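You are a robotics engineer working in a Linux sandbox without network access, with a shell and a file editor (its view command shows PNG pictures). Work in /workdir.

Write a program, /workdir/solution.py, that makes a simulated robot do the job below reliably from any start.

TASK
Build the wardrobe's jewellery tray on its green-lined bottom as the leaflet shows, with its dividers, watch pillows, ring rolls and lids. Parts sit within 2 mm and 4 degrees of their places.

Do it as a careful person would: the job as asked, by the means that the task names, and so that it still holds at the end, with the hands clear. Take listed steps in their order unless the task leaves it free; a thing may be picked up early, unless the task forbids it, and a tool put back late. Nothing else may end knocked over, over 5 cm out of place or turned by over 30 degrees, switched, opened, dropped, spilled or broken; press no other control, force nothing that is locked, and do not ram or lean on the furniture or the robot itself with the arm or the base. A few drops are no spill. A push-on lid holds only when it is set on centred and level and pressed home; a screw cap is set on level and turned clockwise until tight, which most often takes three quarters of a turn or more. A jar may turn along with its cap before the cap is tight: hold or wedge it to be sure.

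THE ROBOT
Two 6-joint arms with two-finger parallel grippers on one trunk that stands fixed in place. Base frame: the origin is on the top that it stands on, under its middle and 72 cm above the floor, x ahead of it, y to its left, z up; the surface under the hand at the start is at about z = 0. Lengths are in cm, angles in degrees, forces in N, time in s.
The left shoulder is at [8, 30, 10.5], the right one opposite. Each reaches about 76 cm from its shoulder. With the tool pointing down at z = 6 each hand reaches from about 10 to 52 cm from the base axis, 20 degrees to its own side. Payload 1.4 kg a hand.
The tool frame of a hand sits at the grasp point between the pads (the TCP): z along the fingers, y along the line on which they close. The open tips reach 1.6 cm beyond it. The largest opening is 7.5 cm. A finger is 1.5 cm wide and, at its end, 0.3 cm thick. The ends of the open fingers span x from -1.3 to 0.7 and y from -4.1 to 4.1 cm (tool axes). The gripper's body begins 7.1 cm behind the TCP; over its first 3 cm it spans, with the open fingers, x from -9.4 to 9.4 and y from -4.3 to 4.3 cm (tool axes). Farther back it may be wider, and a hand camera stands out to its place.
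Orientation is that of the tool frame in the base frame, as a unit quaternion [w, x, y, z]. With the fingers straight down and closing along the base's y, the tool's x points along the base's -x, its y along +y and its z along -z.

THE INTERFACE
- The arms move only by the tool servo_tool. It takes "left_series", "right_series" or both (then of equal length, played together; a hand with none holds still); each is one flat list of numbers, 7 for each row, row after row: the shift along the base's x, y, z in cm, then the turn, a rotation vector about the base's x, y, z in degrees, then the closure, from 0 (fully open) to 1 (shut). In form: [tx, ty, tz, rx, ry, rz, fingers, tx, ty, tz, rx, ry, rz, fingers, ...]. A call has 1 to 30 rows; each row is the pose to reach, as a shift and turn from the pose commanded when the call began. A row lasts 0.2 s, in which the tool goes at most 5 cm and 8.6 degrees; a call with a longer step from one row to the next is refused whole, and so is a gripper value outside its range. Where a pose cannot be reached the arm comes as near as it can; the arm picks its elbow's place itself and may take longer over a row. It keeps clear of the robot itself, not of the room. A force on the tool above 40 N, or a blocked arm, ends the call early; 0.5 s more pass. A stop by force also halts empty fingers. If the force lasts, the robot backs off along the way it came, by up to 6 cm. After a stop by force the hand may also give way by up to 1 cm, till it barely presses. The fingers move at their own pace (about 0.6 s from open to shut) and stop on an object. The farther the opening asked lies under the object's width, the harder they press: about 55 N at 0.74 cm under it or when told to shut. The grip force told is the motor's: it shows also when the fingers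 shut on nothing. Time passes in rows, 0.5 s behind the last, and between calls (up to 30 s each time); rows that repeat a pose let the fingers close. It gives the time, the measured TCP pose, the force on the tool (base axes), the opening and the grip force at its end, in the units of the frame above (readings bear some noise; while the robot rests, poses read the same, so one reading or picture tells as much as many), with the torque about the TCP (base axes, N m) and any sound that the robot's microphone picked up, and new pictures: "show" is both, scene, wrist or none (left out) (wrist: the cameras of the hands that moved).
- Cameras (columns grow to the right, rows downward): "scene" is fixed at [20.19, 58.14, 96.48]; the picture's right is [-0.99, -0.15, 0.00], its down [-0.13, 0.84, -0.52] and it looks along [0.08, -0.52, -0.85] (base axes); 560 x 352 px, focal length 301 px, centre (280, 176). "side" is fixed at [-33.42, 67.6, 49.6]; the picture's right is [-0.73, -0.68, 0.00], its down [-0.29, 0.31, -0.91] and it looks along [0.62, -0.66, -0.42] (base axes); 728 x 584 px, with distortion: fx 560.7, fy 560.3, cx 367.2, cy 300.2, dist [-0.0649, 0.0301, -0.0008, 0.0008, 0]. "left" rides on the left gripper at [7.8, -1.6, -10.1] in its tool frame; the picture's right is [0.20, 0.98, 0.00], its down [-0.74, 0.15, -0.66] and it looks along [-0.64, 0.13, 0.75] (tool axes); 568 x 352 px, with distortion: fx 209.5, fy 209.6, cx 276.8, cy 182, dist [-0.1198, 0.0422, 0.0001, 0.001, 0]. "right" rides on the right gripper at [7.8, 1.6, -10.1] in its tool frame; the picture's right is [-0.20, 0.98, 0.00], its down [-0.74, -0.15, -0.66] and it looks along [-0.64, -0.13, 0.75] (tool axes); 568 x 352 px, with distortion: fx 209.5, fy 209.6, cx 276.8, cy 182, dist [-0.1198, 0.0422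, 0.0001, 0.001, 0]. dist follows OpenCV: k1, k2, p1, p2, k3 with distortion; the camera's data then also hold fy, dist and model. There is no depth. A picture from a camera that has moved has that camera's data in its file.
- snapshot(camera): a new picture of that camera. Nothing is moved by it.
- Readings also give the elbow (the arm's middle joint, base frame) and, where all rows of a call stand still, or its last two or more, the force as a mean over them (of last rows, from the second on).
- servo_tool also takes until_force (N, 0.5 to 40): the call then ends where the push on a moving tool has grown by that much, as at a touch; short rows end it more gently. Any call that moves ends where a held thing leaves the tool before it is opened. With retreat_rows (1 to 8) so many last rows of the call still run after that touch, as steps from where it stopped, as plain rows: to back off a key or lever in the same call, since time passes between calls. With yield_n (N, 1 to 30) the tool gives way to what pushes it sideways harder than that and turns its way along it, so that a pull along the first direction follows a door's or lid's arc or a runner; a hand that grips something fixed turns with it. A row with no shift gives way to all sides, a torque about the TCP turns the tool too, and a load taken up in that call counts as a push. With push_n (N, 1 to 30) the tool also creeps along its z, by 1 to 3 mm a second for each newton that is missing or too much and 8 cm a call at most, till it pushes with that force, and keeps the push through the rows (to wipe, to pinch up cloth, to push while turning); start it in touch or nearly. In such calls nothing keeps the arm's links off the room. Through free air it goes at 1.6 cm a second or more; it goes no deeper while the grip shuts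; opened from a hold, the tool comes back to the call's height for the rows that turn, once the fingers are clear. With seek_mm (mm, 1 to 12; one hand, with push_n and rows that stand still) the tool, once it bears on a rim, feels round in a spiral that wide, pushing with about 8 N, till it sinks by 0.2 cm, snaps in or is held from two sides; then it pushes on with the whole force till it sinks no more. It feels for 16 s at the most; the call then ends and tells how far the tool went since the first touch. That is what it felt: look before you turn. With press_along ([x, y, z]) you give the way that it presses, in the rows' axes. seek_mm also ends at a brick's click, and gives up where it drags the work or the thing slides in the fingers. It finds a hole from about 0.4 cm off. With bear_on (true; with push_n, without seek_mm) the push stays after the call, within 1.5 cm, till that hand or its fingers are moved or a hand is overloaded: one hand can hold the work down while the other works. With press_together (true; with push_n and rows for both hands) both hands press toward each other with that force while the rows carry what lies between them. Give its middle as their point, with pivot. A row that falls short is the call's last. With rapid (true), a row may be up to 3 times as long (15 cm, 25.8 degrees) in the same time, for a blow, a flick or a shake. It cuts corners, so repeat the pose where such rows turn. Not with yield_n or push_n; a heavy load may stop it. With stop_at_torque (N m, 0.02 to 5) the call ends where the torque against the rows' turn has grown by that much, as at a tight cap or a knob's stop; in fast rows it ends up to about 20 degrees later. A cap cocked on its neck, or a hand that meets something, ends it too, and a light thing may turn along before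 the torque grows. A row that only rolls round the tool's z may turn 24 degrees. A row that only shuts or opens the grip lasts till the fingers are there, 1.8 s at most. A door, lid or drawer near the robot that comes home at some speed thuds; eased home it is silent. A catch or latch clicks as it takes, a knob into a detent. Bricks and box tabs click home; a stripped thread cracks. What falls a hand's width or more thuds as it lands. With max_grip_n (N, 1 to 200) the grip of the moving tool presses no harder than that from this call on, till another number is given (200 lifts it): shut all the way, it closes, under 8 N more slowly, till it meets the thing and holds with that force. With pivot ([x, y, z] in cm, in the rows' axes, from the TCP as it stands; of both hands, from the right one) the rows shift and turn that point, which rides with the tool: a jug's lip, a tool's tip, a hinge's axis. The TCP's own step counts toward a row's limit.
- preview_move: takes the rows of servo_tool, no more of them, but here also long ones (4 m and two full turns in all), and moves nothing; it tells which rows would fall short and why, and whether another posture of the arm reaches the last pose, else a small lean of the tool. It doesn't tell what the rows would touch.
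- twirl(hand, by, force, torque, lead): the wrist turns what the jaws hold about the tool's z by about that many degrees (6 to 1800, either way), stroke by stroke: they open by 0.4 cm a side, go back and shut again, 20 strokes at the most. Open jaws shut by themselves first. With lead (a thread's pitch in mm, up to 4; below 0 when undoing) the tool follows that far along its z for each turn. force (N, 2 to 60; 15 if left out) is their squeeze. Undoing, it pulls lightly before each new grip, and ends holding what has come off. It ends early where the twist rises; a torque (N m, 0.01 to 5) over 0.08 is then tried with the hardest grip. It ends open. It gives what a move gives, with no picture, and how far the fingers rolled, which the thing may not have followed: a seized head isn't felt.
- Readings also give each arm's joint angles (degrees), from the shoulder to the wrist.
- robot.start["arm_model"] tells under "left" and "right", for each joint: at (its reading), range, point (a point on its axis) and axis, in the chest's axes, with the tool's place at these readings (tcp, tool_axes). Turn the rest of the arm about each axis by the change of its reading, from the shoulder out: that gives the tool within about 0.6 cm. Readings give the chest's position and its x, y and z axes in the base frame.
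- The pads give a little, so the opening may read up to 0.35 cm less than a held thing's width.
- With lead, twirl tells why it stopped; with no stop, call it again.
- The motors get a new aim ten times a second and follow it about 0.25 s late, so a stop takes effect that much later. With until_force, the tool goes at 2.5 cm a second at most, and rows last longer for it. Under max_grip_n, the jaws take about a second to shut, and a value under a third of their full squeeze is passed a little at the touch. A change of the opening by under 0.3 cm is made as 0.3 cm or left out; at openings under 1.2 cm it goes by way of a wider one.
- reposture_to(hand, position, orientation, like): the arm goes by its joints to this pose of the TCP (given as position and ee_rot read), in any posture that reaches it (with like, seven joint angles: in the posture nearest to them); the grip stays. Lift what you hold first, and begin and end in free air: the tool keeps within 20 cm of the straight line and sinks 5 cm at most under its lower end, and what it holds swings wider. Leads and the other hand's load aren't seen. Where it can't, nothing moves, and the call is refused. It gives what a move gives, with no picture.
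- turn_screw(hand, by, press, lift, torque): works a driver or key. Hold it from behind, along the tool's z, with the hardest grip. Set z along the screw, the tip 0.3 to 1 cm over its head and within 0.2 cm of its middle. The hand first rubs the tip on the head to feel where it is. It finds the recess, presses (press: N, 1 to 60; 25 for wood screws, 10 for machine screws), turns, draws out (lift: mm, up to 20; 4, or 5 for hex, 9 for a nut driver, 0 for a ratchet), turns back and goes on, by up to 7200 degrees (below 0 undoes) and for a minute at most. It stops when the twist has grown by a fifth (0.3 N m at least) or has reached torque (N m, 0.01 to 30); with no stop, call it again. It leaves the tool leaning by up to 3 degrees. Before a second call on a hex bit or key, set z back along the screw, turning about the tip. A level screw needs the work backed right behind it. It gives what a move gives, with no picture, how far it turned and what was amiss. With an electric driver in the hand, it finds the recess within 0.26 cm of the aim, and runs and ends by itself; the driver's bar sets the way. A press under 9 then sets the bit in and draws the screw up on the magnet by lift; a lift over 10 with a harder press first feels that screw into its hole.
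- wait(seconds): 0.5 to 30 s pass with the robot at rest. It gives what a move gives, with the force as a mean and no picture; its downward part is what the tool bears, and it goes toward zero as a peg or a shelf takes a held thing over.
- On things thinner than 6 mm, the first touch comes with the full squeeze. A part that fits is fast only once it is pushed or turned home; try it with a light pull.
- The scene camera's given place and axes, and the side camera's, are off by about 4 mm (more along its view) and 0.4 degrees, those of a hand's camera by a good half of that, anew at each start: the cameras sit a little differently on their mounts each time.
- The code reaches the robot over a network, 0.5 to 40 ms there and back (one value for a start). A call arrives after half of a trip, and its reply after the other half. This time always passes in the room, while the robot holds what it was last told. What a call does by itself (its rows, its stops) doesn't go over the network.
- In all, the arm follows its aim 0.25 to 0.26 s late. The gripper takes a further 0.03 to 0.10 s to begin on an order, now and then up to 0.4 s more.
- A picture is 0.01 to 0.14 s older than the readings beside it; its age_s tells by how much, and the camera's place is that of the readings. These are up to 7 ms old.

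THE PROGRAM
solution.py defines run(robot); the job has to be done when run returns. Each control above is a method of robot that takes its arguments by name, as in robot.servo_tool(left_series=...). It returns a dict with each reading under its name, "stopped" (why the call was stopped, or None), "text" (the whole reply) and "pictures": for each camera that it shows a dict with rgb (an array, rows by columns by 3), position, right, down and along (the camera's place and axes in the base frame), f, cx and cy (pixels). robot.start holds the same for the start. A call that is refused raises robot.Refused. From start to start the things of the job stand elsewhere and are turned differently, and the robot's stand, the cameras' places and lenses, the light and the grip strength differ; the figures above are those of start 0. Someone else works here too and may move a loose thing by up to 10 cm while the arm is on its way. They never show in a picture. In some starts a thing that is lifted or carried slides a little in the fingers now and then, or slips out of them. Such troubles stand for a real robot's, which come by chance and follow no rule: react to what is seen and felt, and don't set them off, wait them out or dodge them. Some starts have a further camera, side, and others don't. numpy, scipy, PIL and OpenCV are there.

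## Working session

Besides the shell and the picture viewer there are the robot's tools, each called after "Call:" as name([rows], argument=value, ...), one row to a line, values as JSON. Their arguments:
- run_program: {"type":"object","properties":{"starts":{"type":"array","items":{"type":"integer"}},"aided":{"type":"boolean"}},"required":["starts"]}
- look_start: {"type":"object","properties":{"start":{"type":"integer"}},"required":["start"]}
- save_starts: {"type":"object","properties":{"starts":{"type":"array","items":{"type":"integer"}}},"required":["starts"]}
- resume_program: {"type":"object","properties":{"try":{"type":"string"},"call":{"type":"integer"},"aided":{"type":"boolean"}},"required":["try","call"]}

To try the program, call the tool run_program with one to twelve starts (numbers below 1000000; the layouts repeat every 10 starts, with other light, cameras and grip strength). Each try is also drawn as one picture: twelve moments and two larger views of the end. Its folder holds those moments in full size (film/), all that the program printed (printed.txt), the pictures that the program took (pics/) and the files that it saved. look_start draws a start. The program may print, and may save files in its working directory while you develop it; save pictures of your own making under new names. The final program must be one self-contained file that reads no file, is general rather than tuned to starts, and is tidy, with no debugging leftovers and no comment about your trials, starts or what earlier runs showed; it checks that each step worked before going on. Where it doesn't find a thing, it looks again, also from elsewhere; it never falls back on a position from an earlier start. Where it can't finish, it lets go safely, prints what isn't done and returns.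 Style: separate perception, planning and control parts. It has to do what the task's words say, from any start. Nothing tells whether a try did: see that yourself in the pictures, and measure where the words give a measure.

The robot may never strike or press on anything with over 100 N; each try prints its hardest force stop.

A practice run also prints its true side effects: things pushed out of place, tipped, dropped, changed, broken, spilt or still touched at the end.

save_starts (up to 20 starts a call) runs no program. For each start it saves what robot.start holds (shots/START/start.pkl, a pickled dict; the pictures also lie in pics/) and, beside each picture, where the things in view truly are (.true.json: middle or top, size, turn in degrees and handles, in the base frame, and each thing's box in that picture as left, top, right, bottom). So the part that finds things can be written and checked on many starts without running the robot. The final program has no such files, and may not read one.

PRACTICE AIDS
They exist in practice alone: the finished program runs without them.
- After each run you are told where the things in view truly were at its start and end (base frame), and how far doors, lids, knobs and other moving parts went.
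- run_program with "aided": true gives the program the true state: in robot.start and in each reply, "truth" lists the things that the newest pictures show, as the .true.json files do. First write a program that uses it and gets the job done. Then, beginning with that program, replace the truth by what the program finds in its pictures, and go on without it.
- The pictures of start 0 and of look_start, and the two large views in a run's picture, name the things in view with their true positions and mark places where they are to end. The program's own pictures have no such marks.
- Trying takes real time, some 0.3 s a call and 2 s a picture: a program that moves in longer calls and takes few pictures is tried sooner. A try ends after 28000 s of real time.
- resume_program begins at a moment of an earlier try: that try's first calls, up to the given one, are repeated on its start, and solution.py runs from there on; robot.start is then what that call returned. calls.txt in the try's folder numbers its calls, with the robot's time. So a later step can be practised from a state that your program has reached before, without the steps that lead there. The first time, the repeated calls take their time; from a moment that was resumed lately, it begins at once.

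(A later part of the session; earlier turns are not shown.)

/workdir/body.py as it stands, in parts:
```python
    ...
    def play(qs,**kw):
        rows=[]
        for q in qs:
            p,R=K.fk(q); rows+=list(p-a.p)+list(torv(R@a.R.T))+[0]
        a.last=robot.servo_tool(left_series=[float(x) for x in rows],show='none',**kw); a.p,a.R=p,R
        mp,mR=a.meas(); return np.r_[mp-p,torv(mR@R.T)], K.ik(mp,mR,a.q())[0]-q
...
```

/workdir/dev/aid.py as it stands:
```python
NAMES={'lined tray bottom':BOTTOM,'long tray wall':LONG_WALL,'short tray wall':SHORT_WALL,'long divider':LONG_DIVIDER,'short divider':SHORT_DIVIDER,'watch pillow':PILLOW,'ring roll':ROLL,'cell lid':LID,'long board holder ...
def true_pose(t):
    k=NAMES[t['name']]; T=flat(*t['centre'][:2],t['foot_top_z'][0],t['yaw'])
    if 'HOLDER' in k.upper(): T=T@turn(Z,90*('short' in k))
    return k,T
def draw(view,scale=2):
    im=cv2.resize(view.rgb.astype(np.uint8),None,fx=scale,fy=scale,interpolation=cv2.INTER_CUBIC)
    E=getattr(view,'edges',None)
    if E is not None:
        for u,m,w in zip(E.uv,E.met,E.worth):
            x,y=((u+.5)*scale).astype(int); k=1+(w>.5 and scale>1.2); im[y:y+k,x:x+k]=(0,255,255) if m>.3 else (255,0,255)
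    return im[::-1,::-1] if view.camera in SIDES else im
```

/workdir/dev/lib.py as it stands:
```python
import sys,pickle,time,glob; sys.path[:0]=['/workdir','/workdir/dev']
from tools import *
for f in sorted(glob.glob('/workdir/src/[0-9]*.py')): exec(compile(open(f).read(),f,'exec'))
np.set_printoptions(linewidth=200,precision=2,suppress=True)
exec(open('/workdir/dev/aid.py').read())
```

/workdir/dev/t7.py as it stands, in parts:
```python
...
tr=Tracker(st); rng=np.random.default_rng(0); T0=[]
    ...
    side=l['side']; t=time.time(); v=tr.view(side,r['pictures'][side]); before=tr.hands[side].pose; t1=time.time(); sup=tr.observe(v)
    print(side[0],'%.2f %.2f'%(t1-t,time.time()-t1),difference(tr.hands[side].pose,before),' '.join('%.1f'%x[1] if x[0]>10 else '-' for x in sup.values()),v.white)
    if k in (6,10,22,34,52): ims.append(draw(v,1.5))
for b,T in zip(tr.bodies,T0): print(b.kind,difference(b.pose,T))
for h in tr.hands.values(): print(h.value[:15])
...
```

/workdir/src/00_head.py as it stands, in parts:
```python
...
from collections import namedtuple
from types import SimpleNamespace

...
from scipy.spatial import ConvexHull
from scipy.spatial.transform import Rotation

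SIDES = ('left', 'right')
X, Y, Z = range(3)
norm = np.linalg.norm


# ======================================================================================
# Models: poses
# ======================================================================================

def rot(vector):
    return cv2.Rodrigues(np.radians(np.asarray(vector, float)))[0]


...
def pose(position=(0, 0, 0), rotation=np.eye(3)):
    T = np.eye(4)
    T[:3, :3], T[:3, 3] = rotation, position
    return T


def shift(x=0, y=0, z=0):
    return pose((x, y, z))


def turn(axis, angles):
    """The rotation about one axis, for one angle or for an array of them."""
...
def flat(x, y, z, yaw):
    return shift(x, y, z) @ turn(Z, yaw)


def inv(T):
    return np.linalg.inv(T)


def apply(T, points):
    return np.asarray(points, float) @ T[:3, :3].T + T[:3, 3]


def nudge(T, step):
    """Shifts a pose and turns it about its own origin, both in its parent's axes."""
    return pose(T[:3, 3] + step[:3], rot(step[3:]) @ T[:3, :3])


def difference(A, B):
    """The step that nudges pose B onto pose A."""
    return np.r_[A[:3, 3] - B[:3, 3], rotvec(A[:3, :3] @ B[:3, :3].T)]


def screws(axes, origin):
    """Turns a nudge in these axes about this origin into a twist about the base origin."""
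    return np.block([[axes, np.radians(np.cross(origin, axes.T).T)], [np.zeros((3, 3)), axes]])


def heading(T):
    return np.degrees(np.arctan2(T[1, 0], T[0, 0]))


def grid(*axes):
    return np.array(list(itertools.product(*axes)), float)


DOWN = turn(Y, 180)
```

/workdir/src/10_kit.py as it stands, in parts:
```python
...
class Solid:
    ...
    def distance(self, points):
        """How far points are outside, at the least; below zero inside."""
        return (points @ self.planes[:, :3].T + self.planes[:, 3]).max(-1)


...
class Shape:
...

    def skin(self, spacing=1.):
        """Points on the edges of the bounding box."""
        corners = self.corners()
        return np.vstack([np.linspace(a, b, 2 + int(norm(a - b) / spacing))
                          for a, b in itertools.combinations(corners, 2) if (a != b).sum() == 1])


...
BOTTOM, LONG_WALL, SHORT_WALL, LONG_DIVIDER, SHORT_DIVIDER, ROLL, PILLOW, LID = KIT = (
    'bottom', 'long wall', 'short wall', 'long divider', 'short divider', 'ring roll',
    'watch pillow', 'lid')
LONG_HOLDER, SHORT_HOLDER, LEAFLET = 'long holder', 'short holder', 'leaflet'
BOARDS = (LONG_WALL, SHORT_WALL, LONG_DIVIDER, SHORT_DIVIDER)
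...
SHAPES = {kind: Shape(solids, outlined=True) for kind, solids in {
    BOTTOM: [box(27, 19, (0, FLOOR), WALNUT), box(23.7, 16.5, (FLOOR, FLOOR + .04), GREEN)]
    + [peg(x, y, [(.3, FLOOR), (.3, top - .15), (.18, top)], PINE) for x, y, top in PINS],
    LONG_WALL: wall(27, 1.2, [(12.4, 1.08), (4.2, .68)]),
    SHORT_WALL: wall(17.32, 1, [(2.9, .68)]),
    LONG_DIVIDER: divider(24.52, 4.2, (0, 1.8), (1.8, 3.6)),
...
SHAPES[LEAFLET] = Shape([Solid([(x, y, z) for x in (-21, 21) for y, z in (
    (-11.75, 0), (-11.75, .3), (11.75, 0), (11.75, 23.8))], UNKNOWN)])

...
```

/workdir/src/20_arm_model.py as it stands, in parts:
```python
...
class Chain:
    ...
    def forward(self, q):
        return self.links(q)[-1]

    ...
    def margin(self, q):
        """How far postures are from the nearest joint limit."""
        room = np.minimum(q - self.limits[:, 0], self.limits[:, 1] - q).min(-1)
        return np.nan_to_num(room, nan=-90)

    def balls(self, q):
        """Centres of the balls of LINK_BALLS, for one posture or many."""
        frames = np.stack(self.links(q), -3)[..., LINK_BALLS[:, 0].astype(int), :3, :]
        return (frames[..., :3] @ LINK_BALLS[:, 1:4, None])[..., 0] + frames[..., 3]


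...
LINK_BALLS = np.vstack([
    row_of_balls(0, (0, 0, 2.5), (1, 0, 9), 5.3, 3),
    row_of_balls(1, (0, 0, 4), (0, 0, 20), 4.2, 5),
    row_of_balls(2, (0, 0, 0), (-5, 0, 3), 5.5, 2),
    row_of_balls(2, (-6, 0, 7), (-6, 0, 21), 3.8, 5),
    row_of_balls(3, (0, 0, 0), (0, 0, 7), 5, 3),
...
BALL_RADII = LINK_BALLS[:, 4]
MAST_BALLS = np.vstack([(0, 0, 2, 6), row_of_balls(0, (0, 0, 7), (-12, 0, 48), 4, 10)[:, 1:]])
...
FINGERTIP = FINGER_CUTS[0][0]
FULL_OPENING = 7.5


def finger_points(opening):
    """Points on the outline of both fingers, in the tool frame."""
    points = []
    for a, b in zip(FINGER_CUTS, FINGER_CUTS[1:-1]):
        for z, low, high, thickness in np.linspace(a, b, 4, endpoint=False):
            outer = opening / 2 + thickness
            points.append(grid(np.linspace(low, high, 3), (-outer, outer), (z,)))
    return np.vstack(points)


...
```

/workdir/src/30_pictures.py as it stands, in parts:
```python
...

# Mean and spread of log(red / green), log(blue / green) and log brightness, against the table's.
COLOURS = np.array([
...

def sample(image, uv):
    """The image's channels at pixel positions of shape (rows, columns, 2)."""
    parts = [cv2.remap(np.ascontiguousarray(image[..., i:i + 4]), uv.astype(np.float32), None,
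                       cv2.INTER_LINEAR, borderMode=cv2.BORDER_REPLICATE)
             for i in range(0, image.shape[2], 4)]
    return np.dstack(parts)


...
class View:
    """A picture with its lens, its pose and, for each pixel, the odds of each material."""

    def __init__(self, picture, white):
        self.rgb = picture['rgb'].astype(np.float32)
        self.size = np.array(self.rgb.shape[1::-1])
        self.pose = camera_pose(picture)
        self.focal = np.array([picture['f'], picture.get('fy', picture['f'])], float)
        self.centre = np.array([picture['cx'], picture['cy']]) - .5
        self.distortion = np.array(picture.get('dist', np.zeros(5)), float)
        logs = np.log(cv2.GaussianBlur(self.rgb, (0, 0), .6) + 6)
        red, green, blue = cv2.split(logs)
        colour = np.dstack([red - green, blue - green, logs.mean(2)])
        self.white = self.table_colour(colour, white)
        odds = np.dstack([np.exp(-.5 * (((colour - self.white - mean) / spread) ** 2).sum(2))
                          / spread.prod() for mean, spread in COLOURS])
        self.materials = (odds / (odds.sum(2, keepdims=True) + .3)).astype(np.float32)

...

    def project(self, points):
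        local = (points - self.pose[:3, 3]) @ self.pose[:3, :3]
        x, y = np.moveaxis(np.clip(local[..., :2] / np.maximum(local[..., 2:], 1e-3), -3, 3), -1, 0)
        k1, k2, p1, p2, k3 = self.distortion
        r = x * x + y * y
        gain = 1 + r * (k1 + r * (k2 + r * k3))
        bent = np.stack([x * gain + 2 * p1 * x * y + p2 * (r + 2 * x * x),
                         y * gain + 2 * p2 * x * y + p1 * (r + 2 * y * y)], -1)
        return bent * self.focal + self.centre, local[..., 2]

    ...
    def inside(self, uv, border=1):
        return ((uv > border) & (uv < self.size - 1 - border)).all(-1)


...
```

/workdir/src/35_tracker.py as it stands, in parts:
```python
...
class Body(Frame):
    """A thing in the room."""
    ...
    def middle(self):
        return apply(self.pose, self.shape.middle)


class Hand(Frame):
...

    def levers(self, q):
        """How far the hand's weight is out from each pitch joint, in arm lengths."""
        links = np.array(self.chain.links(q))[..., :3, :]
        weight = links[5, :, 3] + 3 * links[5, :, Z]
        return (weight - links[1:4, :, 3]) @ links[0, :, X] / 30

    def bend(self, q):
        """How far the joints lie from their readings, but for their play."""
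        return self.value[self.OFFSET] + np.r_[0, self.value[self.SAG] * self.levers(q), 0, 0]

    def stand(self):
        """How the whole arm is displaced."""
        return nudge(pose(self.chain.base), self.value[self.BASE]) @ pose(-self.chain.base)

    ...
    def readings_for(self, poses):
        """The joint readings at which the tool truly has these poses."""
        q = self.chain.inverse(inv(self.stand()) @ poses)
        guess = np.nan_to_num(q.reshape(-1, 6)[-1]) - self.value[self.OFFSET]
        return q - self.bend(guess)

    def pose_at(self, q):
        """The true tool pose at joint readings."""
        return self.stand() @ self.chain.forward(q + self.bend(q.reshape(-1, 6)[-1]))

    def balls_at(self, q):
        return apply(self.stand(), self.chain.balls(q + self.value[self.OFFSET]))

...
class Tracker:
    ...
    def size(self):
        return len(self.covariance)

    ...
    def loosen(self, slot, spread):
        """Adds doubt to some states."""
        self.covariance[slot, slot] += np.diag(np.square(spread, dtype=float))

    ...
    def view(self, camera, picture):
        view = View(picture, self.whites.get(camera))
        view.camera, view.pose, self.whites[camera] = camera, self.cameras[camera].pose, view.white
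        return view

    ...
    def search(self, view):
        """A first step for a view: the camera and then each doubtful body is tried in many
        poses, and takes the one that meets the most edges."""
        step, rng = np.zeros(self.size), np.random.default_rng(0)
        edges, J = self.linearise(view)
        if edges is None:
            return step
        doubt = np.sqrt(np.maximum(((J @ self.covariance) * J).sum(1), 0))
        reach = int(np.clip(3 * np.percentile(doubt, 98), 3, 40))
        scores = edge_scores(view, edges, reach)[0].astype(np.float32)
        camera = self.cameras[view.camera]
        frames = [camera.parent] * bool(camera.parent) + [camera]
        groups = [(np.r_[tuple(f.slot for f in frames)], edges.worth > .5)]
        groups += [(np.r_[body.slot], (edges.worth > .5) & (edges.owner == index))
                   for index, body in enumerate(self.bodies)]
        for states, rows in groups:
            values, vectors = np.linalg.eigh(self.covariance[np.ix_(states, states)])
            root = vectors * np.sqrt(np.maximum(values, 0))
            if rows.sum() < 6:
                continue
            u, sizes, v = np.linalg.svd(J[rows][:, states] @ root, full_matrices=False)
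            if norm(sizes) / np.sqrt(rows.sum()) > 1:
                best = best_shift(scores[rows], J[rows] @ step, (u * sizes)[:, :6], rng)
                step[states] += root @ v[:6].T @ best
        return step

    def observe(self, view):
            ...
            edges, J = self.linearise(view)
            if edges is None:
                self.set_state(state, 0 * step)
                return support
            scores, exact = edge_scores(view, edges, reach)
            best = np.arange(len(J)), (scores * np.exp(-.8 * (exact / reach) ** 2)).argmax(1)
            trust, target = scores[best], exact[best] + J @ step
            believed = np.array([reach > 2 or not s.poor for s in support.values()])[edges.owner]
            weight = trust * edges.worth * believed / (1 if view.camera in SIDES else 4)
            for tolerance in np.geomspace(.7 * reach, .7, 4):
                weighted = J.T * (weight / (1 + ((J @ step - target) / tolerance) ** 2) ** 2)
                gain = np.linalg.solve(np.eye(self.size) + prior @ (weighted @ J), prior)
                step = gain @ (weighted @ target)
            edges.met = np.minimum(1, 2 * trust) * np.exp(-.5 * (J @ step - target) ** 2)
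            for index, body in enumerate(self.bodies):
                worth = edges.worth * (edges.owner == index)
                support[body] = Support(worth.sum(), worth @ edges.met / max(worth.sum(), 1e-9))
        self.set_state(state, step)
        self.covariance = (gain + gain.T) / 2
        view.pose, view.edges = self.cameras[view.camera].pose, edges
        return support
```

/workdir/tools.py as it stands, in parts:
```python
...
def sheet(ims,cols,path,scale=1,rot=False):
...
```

```bash
cd /workdir; python - <<'E'
p='/workdir/src/30_pictures.py'; s=open(p).read()
a=s.index("# Mean and spread of log"); b=s.index("def sample(")
s=s[:a]+'''# Colours as shares of the bare table's: brightness L, warmth R - B and tint R + B - 2 G.
# Each row: mean and spread of L; then, for warmth and tint, value at L = 0, slope and spread.
COLOURS = np.array([
    (.9, .25, .03, -.02, .05, 0, 0, .016),            # TABLE
    (.41, .2, .222, .05, .055, -.012, .127, .022),    # WALNUT
    (.5, .13, -.036, 0, .035, -.09, -.25, .04),       # GREEN
    (.7, .3, .28, .183, .06, -.071, .015, .025),      # PINE
    (.39, .16, .255, .353, .07, .325, .434, .08),     # RED
    (.96, .3, .105, .157, .032, -.032, -.005, .016),  # CREAM
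    (.6, .35, .377, .359, .08, -.053, -.204, .04),    # BRASS
    (.18, .13, .035, 0, .035, 0, .02, .018),          # UNKNOWN, mostly the gripper's black
], np.float32)


def material_odds(light, warmth, tint):
    odds = np.dstack([np.exp(-.5 * (((light - l0) / ls) ** 2 + ((warmth - w0 - w1 * light) / ws) ** 2
                                    + ((tint - t0 - t1 * light) / ts) ** 2)) / (ls * ws * ts)
                      for l0, ls, w0, w1, ws, t0, t1, ts in COLOURS])
    return odds / (odds.sum(2, keepdims=True) + 5)


'''+s[b:]
a=s.index("        logs = np.log("); b=s.index("    def project(")
s=s[:a]+'''        smooth = cv2.GaussianBlur(self.rgb, (0, 0), .6)
        red, green, blue = cv2.split(smooth / self.table_colour(smooth, whites))
        self.warmth = red - blue
        self.materials = material_odds((red + green + blue) / 3, self.warmth, red + blue - 2 * green)

    def table_colour(self, image, whites):
        """The bare table's colour: the bluest common grey where the table should be. Its hue
        is pooled with that in the camera's earlier pictures, to which it is added."""
        uv, depth = self.project(grid(np.arange(3, 55, 1.), np.arange(-55, 55, 1.), (0,)))
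        u, v = uv[self.inside(uv) & (depth > 1)].astype(int).T
        seen = image[v, u]
        hue = seen / (seen.mean(1, keepdims=True) + 1)
        grey = (seen.mean(1) > 100) & (np.abs(hue - 1) < .11).all(1)
        if grey.sum() > 60:
            warmth = hue[grey, 0] - hue[grey, 2]
            whites.append(np.median(seen[grey][warmth < np.percentile(warmth, 20) + .04], 0))
        known = np.array(whites or [(180, 180, 180)], np.float32)
        return np.median(known / known.mean(1, keepdims=True), 0) * known[-1].mean()

'''+s[b:]
s=s.replace("def __init__(self, picture, white):","def __init__(self, picture, whites):")
open(p,'w').write(s)
p='/workdir/src/35_tracker.py'; s=open(p).read()
s=s.replace('''        view = View(picture, self.whites.get(camera))
        view.camera, view.pose, self.whites[camera] = camera, self.cameras[camera].pose, view.white
''','''        view = View(picture, self.whites.setdefault(camera, []))
        view.camera, view.pose = camera, self.cameras[camera].pose
''')
s=s.replace('''        self.covariance = (gain + gain.T) / 2
''','''        self.covariance = (gain + gain.T) / 2
        for body, seen in support.items():
            if body.parent is None and body.kind != BOTTOM and seen.expected > 5:
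                self.loosen(body.slot, max(0, .75 - seen.share) * np.array([.6, .6, 0, 0, 0, 3]))
''').replace("(1 if view.camera in SIDES else 4)","(1 if view.camera in SIDES else 6)")
open(p,'w').write(s)
s=open('dev/t7.py').read()
s=s.replace(",v.white)",")").replace("default_rng(0)","default_rng(int(sys.argv[2]))")
s=s.replace("for b,T in zip(tr.bodies,T0): print(b.kind,difference(b.pose,T))","G=T0[0]@inv(tr.bodies[0].pose); G=flat(*G[:2,3],0,heading(G))\nprint('ERR',' '.join('%.2f'%norm(difference(G@b.pose,T)[:2]) for b,T in zip(tr.bodies,T0)))")
open('dev/t7.py','w').write(s)
E
(python dev/t7.py 20 1 | grep ERR;python dev/t7.py 20 2 | grep ERR ) & python dev/t7.py 30 3 | grep ERR; wait; python dev/t7.py 10 0 2>&1 | awk 'NR<6||NR%6==0||NR>48' | cut -c1-170
```

```text
ERR 0.00 0.28 0.20 0.36 0.29 0.48 0.43 0.26 1.10 0.21 0.39 0.29 0.26 0.55 0.42 0.27 0.36
ERR 0.00 0.29 0.20 0.38 0.29 0.50 0.59 0.25 0.38 0.20 0.37 0.29 0.26 0.53 0.40 0.28 0.39
ERR 0.00 0.30 0.20 0.40 0.28 0.48 0.32 0.25 0.39 0.19 0.37 0.29 0.26 0.32 0.39 0.30 0.39
scene 1.3 61/0.9 77/0.9 14/0.8 14/0.8 2/0.9 15/0.5 3/0.3 10/0.7 60/0.7 10/0.5 15/0.4 5/0.7 2/0.9 10/0.9 13/0.5 33/0.5 7/0.6
side 0.44 253/0.8 144/1.0 38/0.6 91/0.9 1/0.7 30/0.7 6/0.1 34/0.8 138/1.0 13/0.6 78/0.7 8/0.5 22/0.9 14/0.7 15/0.4 78/0.7 32/0.6
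l 0.02 0.33 [-0.08  0.02 -0.09 -0.05  3.11 -1.14] 0.8 - - 0.9 - 0.9 - - 0.9 - 0.9 - 0.4 - - 0.7 -
l 0.02 0.39 [ 0.31  0.68 -0.03 -0.14 -0.09  0.24] 1.0 - - 0.7 - 0.4 - 0.9 0.9 - 0.9 - 0.9 - - - -
l 0.02 0.33 [ 0.22  0.21 -0.25  0.38 -0.23 -0.41] 1.0 - 0.9 - - - 0.7 0.8 - 0.8 - 0.9 0.9 - - - 0.8
l 0.02 0.30 [-0.02 -0.03 -0.19  0.02  0.32  0.35] 1.0 - 1.0 - - - - - - - - - 0.9 - - - 0.9
l 0.02 0.34 [-0.03 -0.09  0.23 -0.25 -0.32 -0.27] 1.0 1.0 - 0.9 - - - 0.9 0.9 - 0.9 - 0.9 - - 0.7 -
l 0.02 0.43 [ 0.03 -0.12 -0.07 -0.62  0.09  0.04] 0.9 0.9 - 0.9 - 0.9 - - 0.8 - 0.9 - - - - 0.6 -
l 0.02 0.33 [ 0.08  0.05  0.03 -0.04 -0.22  0.05] 0.9 0.9 - 0.9 - - - 0.9 0.9 - 1.0 - - - - 0.6 -
r 0.02 0.37 [ 0.17  0.03  0.    0.16 -0.09 -0.33] 0.9 - 1.0 0.9 - 0.8 0.8 - 0.9 0.7 0.9 0.9 - 0.9 - - 0.8
r 0.02 0.27 [ 0.01 -0.07 -0.03 -0.18 -0.02  0.08] 1.0 1.0 - 0.9 - - - - 0.9 - 0.7 - 1.0 - - 0.8 -
r 0.02 0.29 [ 0.01  0.05 -0.05  0.1   0.02  0.04] - - 0.9 - 0.9 - - 0.9 - 0.8 - 1.0 - - 0.9 - 0.7
r 0.01 0.42 [-0.01  0.1   0.02  0.25 -0.02  0.1 ] 0.9 - 0.9 - 1.0 - - 0.9 - 1.0 - 0.9 - - 0.9 - 0.7
ERR 0.00 0.28 0.19 0.37 0.28 0.48 0.53 0.24 0.37 0.19 0.34 0.28 0.24 0.35 0.39 0.28 0.37
[ 1.59  0.18 -0.32 -0.22 -0.03  0.05 -0.05 -0.68  0.39  3.18 -0.48 -1.16  0.31  0.23  0.98]
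[ 1.09  0.33 -0.19 -0.12 -1.26 -0.11  0.33  0.62  0.12  1.72  0.76  1.26  0.19  0.18  1.27]
```

```bash
cd /workdir; python - <<'E'
p='/workdir/src/10_kit.py'; s=open(p).read()
s=s.replace('''        """How far points are outside, at the least; below zero inside."""
        return (points @ self.planes[:, :3].T + self.planes[:, 3]).max(-1)
''','''        """How far points are outside a box or a wedge; below zero inside."""
        beyond = points @ self.planes[:, :3].T + self.planes[:, 3]
        return norm(np.maximum(beyond, 0), axis=-1) + np.minimum(beyond.max(-1), 0)
''')
s=s.replace("(-11.75, 0), (-11.75, .3), (11.75, 0), (11.75, 23.8))","(-12, 0), (11.75, 0), (11.75, 23.75))")
s=s.replace('''    def skin(self, spacing=1.):''','''    @cached_property
    def skin(self):''').replace("2 + int(norm(a - b) / spacing)","2 + int(norm(a - b) / 1.2)")
open(p,'w').write(s)
p='/workdir/src/00_head.py'; s=open(p).read()
s=s.replace("from types import","from functools import cached_property\nfrom types import")
s=s.replace('''    return np.asarray(points, float) @ T[:3, :3].T + T[:3, 3]
''','''    return np.asarray(points, float) @ T[:3, :3].T + T[:3, 3]


def apply_each(poses, points):
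    return points @ np.swapaxes(poses[..., :3, :3], -1, -2) + poses[..., None, :3, 3]
''')
s=s.replace('''def screws(''','''def between(A, B, shares):
    """Poses on the straight way from A to B."""
    step = difference(B, A)
    return np.array([nudge(A, share * step) for share in shares])


def screws(''')
open(p,'w').write(s)
p='/workdir/src/20_arm_model.py'; s=open(p).read()
s=s.replace("np.linspace(low, high, 3), (-outer","np.linspace(low, high, 2 + int((high - low) / .8)), (-outer").replace("            points.append(grid(np.linspace(low, high, 2 + int((high - low) / .8)), (-outer, outer), (z,)))","            across = np.linspace(low, high, 2 + int((high - low) / .8))\n            points.append(grid(across, (-outer, outer), (z,)))")
s=s.replace('''        room = np.minimum(q - self.limits[:, 0], self.limits[:, 1] - q).min(-1)
        return np.nan_to_num(room, nan=-90)
''','''        room = np.minimum(q - self.limits[:, 0], self.limits[:, 1] - q).min(-1)
        out = self.links(q * (0, 1, 1, 1, 1, 1))[4][..., X, 3] - self.base[X]
        return np.nan_to_num(np.minimum(room, 3 * (out - 9)), nan=-90)
''').replace('"""How far postures are from the nearest joint limit."""','"""How far postures are from a joint limit, or from having the wrist over the base."""')
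open(p,'w').write(s)
E
cat > src/50_planner.py <<'E'


# ======================================================================================
# Planning: grasps, set-down spots and paths
# ======================================================================================

LIMIT_MARGIN = 2.5      # degrees kept from the joint limits
HALF_TURN = turn(Z, 180)

# A way to hold a part: the tool's pose in the part's frame, the part's width there, the
# opening on the way in, how far back the tips clear the part, and how unwelcome it is.
Grasp = namedtuple('Grasp', 'pose width opening depth cost')

# Where a board is held to be fitted: so that the hand's camera sees the end that goes in first.
FITTING_OFFSET = {LONG_WALL: 6.4, SHORT_WALL: 1.6, LONG_DIVIDER: 6.2, SHORT_DIVIDER: 1.3}

# How far above its place a part first meets the tray, and how far above it is let go.
ENTRY = {LONG_WALL: 1, SHORT_WALL: 4.5, LONG_DIVIDER: 4.5, SHORT_DIVIDER: 4.5,
         ROLL: 3.6, PILLOW: 4.5, LID: 1.3}
RELEASE = {ROLL: 2.25, PILLOW: 1.9}


def is_upright(T):
    return T[Z, Z] > .8


def upright_grasps(kind, fitting, may_lean=False):
    """Grasps from above on a standing part; those for fitting it, or any."""
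    length, width, height = SHAPES[kind].size
    offsets, yaws, level, spare = [0], (0, 180), height - .5, 2.4
    if kind == LID:
        yaws, level, width = range(0, 360, 30), height + .15, 1.2
    elif kind in BOARDS:
        offsets = [FITTING_OFFSET[kind]] if fitting else \
            [x for x in (0, 1.5, -1.5, 6.2, -6.2, 10.5, -10.5) if abs(x) < length / 2 - 2]
    else:
        level, spare = height - .15 - .25 * (kind == PILLOW), 2
    leans = (0, -8, 8, -16, 16) if may_lean else (0,)
    return [Grasp(turn(Z, yaw) @ shift(offset, 0, level) @ turn(X, lean) @ turn(Y, tilt) @ DOWN
                  @ HALF_TURN, width, width + spare, height - level + FINGERTIP + .9,
                  abs(tilt) / 12 + abs(lean) / 3 + abs(offset) / 6 * (not fitting)
                  + .3 * (yaw % 90 > 0))
            for yaw in yaws for offset in offsets for lean in leans
            for tilt in (0, -10, 10, -20, 20, -30, -40)]


def lying_grasps(body):
    """Grasps across the height of a part that lies on its side."""
    length, thickness, height = body.shape.size
    on_side = turn(X, -90 * np.sign(body.pose[Z, Y]))
    level = max(FINGERTIP + .2 - thickness / 2, .2)
    offsets = [x for x in (2.2, -2.2, 4.5, -4.5, 8, -8) if abs(x) < length / 2 - 1]
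    return [Grasp(shift(z=height / 2) @ on_side @ turn(Z, yaw) @ shift(offset, 0, level)
                  @ turn(Y, tilt) @ DOWN @ HALF_TURN, height, height + 2.4, thickness + 1.2,
                  abs(tilt) / 12 + abs(abs(offset) - 4.5) / 6)
            for yaw in (0, 180) for offset in offsets for tilt in (0, -10, 10, -20, 20, -30)]


def seats(kind, place):
    """The poses in which a part fills a place: those without grooves go in either way round."""
    return [place] if kind in (LONG_WALL, SHORT_WALL) else [place, place @ HALF_TURN]


class Planner:
    """Chooses how to hold things and where to move, on the tracker's picture of the room."""

    def __init__(self, tracker):
        self.tracker, self.rng = tracker, np.random.default_rng(0)
        self.tray, self.bare_table = None, None

    # ---------------------------------------------------------------- clearance

    def distance(self, points, skip=()):
        """How far points are from the nearest thing that no hand holds."""
        least = np.full(points.shape[:-1], 99.)
        low, high = points.reshape(-1, 3).min(0), points.reshape(-1, 3).max(0)
        for body in self.tracker.bodies:
            gap = norm(np.maximum(0, np.maximum(low - body.middle, body.middle - high)))
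            if body not in skip and not isinstance(body.parent, Hand) \
                    and gap < norm(body.shape.size) / 2 + 9:
                least = np.minimum(least, body.shape.hull.distance(apply(inv(body.pose), points)))
        return least

    def hand_balls(self, side, q, opening, load):
        """Centres and radii of all that moves with an arm; load is a part and its grasp."""
        hand = self.tracker.hands[side]
        points = finger_points(opening)
        if load:
            points = np.vstack([points, apply(inv(load[1]), load[0].shape.skin)])
        return np.concatenate([hand.balls_at(q), apply_each(hand.pose_at(q), points)], -2), \
            np.r_[BALL_RADII, np.zeros(len(points))]

    def load_of(self, side):
        hand = self.tracker.hands[side]
        return next(((b, inv(b.value)) for b in self.tracker.bodies if b.parent is hand), None)

    def clearance(self, side, q, opening, load=None, skip=(), partner=None):
        """The least distance, for each posture, from the room and from the other arm's balls."""
        centres, radii = self.hand_balls(side, q, opening, load)
        lower = np.flatnonzero(LINK_BALLS[:, 0] < 2)
        upper = np.setdiff1d(np.arange(len(radii)), lower)
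        room = np.minimum(self.distance(centres[:, upper], skip), centres[:, upper, Z]) - radii[upper]
        ends = centres[:, len(BALL_RADII) - 6:, None] - centres[:, None, lower]
        own = norm(ends, axis=3) - radii[len(BALL_RADII) - 6:, None] - radii[lower]
        fixed = MAST_BALLS if partner is None else np.vstack([MAST_BALLS, partner])
        others = cdist(centres.reshape(-1, 3), fixed[:, :3]) - fixed[:, 3]
        others = others.min(1).reshape(len(q), -1) - radii
        return np.min([room.min(1), own.min((1, 2)), others.min(1)], 0)

    def partner_balls(self, side):
        """The balls of the other arm, as it stands."""
        other = self.tracker.hands[other_side(side)]
        return np.c_[self.hand_balls(other.side, other.joints, other.opening,
                                     self.load_of(other.side))]

    # ---------------------------------------------------------------- paths

    def reach(self, side, poses):
        """The joint readings for tool poses, and their margins from the limits."""
        hand = self.tracker.hands[side]
        q = hand.readings_for(poses)
        return q, hand.chain.margin(q)

    def path(self, side, goal):
        """Postures from the present one to the goal: the shortest clear way of many tried."""
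        hand, partner, load = self.tracker.hands[side], self.partner_balls(side), self.load_of(side)
        start = hand.joints

        def clearance(q):
            return self.clearance(side, q, hand.opening, load, partner=partner)

        def length(way):
            return norm(np.diff(way, axis=0) * (1, 1, 1, .6, .6, .4), axis=1).sum()

        ends, ways = clearance(np.array([start, goal])), [np.array([start, goal])]
        for wildness in np.linspace(.1, 1, 260):
            shares = np.sort(self.rng.uniform(-.1, 1.1, self.rng.integers(1, 4)).clip(0, 1))
            stops = start + np.outer(shares, goal - start)
            stops += self.rng.uniform(0, 1) * (RAISED - stops) * (0, 1, 1, 1, 1, 0)
            stops += wildness * self.rng.normal(size=stops.shape) * (12, 10, 12, 12, 6, 35)
            if hand.chain.margin(stops).min() > LIMIT_MARGIN:
                ways.append(np.vstack([start, stops, goal]))
        best, best_lack = None, np.inf
        for way in sorted(ways, key=length):
            q = np.vstack([np.linspace(a, b, 2 + int(np.abs(b - a).max() / 2))[1:]
                           for a, b in zip(way, way[1:])])
            gone = np.cumsum(np.abs(np.diff(np.vstack([start, q]), axis=0)).max(1))
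            wanted = np.minimum(3, np.minimum(ends[0] - .2 + gone / 12,
                                              ends[1] - .2 + (gone[-1] - gone) / 12))
            if (1 - clearance(q[::4]) / np.maximum(wanted[::4], .1)).max() >= best_lack:
                continue
            lack = (1 - clearance(q) / np.maximum(wanted, .1)).max()
            if lack < best_lack:
                best, best_lack = q, lack
            if lack <= 0:
                break
        if best_lack > .7:
            raise Trouble(f'no clear way for the {side} arm')
        return best

    def highest(self, side, T, heights):
        """The tool pose raised by the first of these heights that the arm reaches."""
        poses = np.array([shift(z=height) @ T for height in heights])
        fine = self.reach(side, poses)[1] > LIMIT_MARGIN
        return poses[fine.argmax()] if fine.any() else T

    def rest(self, side):
        """A posture in which an arm is out of the other's way."""
        outward = -1 if side == 'left' else 1
        q = np.array([RAISED + (outward * azimuth, 0, 0, 0, 0, 0) for azimuth in (60, 75, 45, 90)])
        return q[np.argmax(np.minimum(self.clearance(side, q, FULL_OPENING), 5))]

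    # ---------------------------------------------------------------- grasps

    def ranked(self, side, poses, costs):
        """Of candidates with some tool poses each: (cost, index, postures) of those that the arm
        reaches, the most comfortable first."""
        q, margin = self.reach(side, poses)
        margin = margin.min(1)
        costs = costs + 8 / np.maximum(margin, 1) + np.abs(q[:, 0, 4] - 90) / 60
        return [(costs[i], i, q[i]) for i in np.argsort(costs) if margin[i] > LIMIT_MARGIN + .5]

    def picks(self, side, body, T, grasps):
        """Yields the grasps, with their costs, by which an arm can take a part from pose T."""
        tools = T @ np.array([grasp.pose for grasp in grasps])
        back = np.array([tool @ shift(z=-grasp.depth) for tool, grasp in zip(tools, grasps)])
        poses = np.stack([tools, back, shift(z=2.2) @ tools], 1)
        for cost, i, q in self.ranked(side, poses, np.array([grasp.cost for grasp in grasps])):
            if self.has_room(side, q, grasps[i].opening, (body,), .35):
                yield cost, grasps[i]

    def has_room(self, side, q, opening, skip, least):
        """Whether the fingers clear their surroundings by a little, and the arm by more."""
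        centres, radii = self.hand_balls(side, q, opening, None)
        arm = centres[:, :len(BALL_RADII)]
        return self.clearance(side, q, opening, None, skip).min() > min(least, .1) \
            and (self.distance(arm, skip) - BALL_RADII).min() > .8 \
            and self.distance(centres[:, len(BALL_RADII):], skip).min() > least

    def fittings(self, side, body, places, grasp):
        """Yields (cost, place, seat) for the places that an arm can fill with a grasp."""
        options = [(place, seat) for place in places for seat in seats(body.kind, place)]
        heights = (RELEASE.get(body.kind, 0), ENTRY[body.kind] + 1.3)
        parts = np.array([[self.tray.pose @ shift(z=h) @ seat for h in heights] for _, seat in options])
        in_tray = [b for b in self.tracker.bodies if self.tray in (b, b.parent)] + [body]
        for cost, i, q in self.ranked(side, parts @ grasp.pose, np.zeros(len(options))):
            if self.has_room(side, q, grasp.width + 1, in_tray, .5):
                yield cost, *options[i]

    def fitting_grasps(self, side, body, places):
        """The grasps with which an arm can fill one of the places, costed for that too."""
        found = [(grasp, next(self.fittings(side, body, places, grasp), None))
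                 for grasp in upright_grasps(body.kind, fitting=True)]
        return [grasp._replace(cost=grasp.cost + fit[0]) for grasp, fit in found if fit]

    def direct_pick(self, bodies, places):
        """The best (side, part, grasp) with which a part goes straight to a place, or None."""
        options = []
        for side in SIDES:
            grasps = self.fitting_grasps(side, bodies[0], places)
            for body in bodies:
                if grasps and is_upright(body.pose):
                    options += [(cost, side, body, grasp) for cost, grasp in
                                itertools.islice(self.picks(side, body, body.pose, grasps), 1)]
        return min(options, key=lambda option: option[0])[1:] if options else None

    def relay_pick(self, bodies, places):
        """A (side, part, grasp) with which a part can be put where it can be taken better."""
        for body in bodies:
            upright = is_upright(body.pose)
            grasps = upright_grasps(body.kind, False, may_lean=body.pose[Z, 3] < .5) if upright \
                else lying_grasps(body)
            options = [(cost, side, grasp) for side in SIDES for cost, grasp in
                       itertools.islice(self.picks(side, body, body.pose, grasps), 6)]
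            for _, side, grasp in sorted(options, key=lambda option: option[0]):
                held = squared(grasp)
                if self.spot(side, body, held, places) is not None if upright \
                        else self.hand_over(side, body, held):
                    return side, body, grasp
        return None

    def spot(self, side, body, grasp, places):
        """A pose on the bare table where an arm can leave a part for a fitting grasp, or None."""
        spots = np.array([flat(x, y, 0, yaw) for x, y, yaw in
                          self.rng.uniform((8, -60, -180), (58, 60, 180), (3000, 3))])
        outline = apply_each(spots, body.shape.skin[body.shape.skin[:, Z] < .01])
        room = self.distance(outline + (0, 0, .4), (body,)).min(1)
        spots = spots[(room > 1.5) & self.bare_table.holds(outline)]
        room = room[(room > 1.5) & self.bare_table.holds(outline)]
        tools = spots @ grasp.pose
        poses = np.stack([tools, tools @ shift(z=-grasp.depth), shift(z=2.2) @ tools], 1)
        takers = [(s, grasps) for s in SIDES if (grasps := self.fitting_grasps(s, body, places))]
        ease = np.full(len(spots), np.inf)
        for taker, grasps in takers if len(spots) else ():
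            for other in grasps:
                margin = self.reach(taker, shift(z=3.2) @ spots @ other.pose)[1]
                ease = np.minimum(ease, np.where(margin > 6, other.cost + 12 / margin.clip(1), np.inf))
        costs = ease + 6 / np.minimum(room, 6)
        for cost, i, q in self.ranked(side, poses, costs)[:40] if len(spots) else ():
            if np.isfinite(cost) and self.has_room(side, q, grasp.opening, (body,), .6) and \
                    any(next(self.picks(s, body, spots[i], g), None) for s, g in takers):
                return spots[i]
        return None

    def hand_over(self, side, body, grasp):
        """Where an arm can offer a part that it holds across its height, and the grasp with
        which the other takes it upright: (the part's pose, that grasp), or None."""
        taker = other_side(side)
        offers = np.array([flat(x, y, z, yaw) @ turn(X, roll) @ turn(Y, pitch)
                           for x, y, z, yaw, roll, pitch in self.rng.uniform(
                               (18, -14, 9, -180, -70, -20), (40, 14, 22, 180, 70, 20), (2500, 6))])
        options = []
        for _, i, q in self.ranked(side, (offers @ grasp.pose)[:, None], np.zeros(len(offers)))[:150]:
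            grasps = [g for g in upright_grasps(body.kind, False)
                      if abs(g.pose[X, 3] - grasp.pose[X, 3]) > min(6, body.shape.size[X] / 2)]
            tools = offers[i] @ np.array([g.pose for g in grasps])
            poses = np.stack([tools, tools @ shift(z=-5)], 1)
            options += [(cost + 8 / self.tracker.hands[side].chain.margin(q[0]), i, q, grasps[k], q2)
                        for cost, k, q2 in self.ranked(taker, poses, np.array([g.cost for g in grasps]))[:4]]
        for _, i, q, taken, q2 in sorted(options, key=lambda option: option[0])[:200]:
            giver = np.c_[self.hand_balls(side, q[0], grasp.opening, None)]
            if self.clearance(side, q, grasp.opening, (body, grasp.pose), (body,)).min() > 3 and \
                    self.clearance(taker, q2, taken.opening, None, (body,), giver).min() > 1.5:
                return offers[i], taken
        return None


def squared(grasp):
    """A grasp as it is once the pads have turned the part square to themselves."""
    closing = grasp.pose[:3, Y]
    axis = np.eye(3)[np.abs(closing).argmax()] * np.sign(closing[np.abs(closing).argmax()])
    return grasp._replace(pose=nudge(grasp.pose, np.r_[0, 0, 0, np.degrees(np.cross(closing, axis))]))
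E
python - <<'E'
p='/workdir/src/00_head.py'; s=open(p).read()
s=s.replace("from scipy.spatial.transform","from scipy.spatial.distance import cdist\nfrom scipy.spatial.transform")
s=s.replace("norm = np.linalg.norm\n",'''norm = np.linalg.norm


class Trouble(Exception):
    """A step did not work out."""


def other_side(side):
    return SIDES[1 - SIDES.index(side)]
''')
open(p,'w').write(s)
p='/workdir/src/20_arm_model.py'; s=open(p).read()
s=s.replace("FULL_OPENING = 7.5\n","FULL_OPENING = 7.5\nRAISED = np.array([0, -22, 98, 72, 90, 0.])     # a posture with the hand high and drawn in\n")
open(p,'w').write(s)
p='/workdir/src/35_tracker.py'; s=open(p).read()
s=s.replace('''        guess = np.nan_to_num(q.reshape(-1, 6)[-1]) - self.value[self.OFFSET]
        return q - self.bend(guess)
''','''        return q - self.bend(q - self.value[self.OFFSET])
''').replace("self.chain.forward(q + self.bend(q.reshape(-1, 6)[-1]))","self.chain.forward(q + self.bend(q))").replace("self.chain.balls(q + self.value[self.OFFSET])","self.chain.balls(q + self.bend(q))")
a=s.index("    def levers(self, q)"); b=s.index("    def stand(self)")
s=s[:a]+'''    def levers(self, q):
        """How far the hand's weight is out from each pitch joint, in arm lengths."""
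        links = self.chain.links(q * (0, 1, 1, 1, 1, 1))
        weight = links[5][..., X, 3] + 3 * links[5][..., X, Z]
        return np.stack([weight - link[..., X, 3] for link in links[1:4]], -1) / 30

    def bend(self, q):
        """How far the joints lie from their readings, but for their play."""
        return self.value[self.OFFSET] + (self.value[self.SAG] * self.levers(q)) @ np.eye(6)[1:4]

'''+s[b:]
open(p,'w').write(s)
E
cat >> dev/aid.py <<'E'
def aided_bodies(tr,things,noise=0,rng=np.random.default_rng(0)):
    uniq={}
    for t in things:
        if not any(t['name']==u['name'] and norm(np.subtract(t['centre'],u['centre']))<1 for u in uniq.values()): uniq[len(uniq)]=t
    for t in uniq.values():
        k,T=true_pose(t); sp=np.array([.3,.3,.03,.3,.3,1.5])
        if t['tilt']>45: T=flat(*t['centre'][:2],.6,t['yaw'])@turn(X,90)@shift(z=-2.25)
        if k==BOTTOM: sp[2:5]=.2,.7,.7
        Body(tr,k,nudge(T,noise*rng.normal(size=6)*sp*[1,1,0,0,0,1]),sp)
    for kind,hk in ((LONG_DIVIDER,LONG_HOLDER),(SHORT_DIVIDER,SHORT_HOLDER)):
        if not any(b.kind==hk for b in tr.bodies):
            a,b=[b for b in tr.bodies if b.kind==kind]; w=min([c for c in tr.bodies if c.kind==SHORT_WALL],key=lambda c:norm(c.middle-a.middle)) if kind==SHORT_DIVIDER else None
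            if (a.middle[0]>b.middle[0]) if w is None else norm(w.middle-a.middle)>norm(w.middle-b.middle): a,b=b,a
            c=a.middle*1.5-b.middle*.5; Body(tr,hk,flat(c[0],c[1],0,heading(a.pose)),[.3,.3,.03,.3,.3,1.5])
class AnyTable:
    def holds(self,P): return ((P[...,0]>8)&(P[...,0]<60)&(np.abs(P[...,1])<55)&(norm(np.abs(P[...,:2])-(6,30),axis=-1)>11)).all(-1)
E
cat > /tmp/a.py <<'E'
exec(open('/workdir/dev/lib.py').read())
ims=[]
for s in range(10):
    st=load(s); v=View(st['pictures']['scene'],[]); g=grid(np.arange(90,-15,-.4),np.arange(85,-85,-.4),(0,)).reshape(263,-1,3)
    uv,z=v.project(g); im=sample(v.rgb,uv).astype(np.uint8); im[~v.inside(uv)]=0
    for x in range(0,90,10): im[int((90-x)/.4),::4]=(255,0,0)
    for y in range(-80,90,10): im[::4,int((85-y)/.4)]=(255,0,0)
    ims.append(im)
sheet(ims,4,'tmp/a.png')
E
python /tmp/a.py
```

```text
(no output)
```

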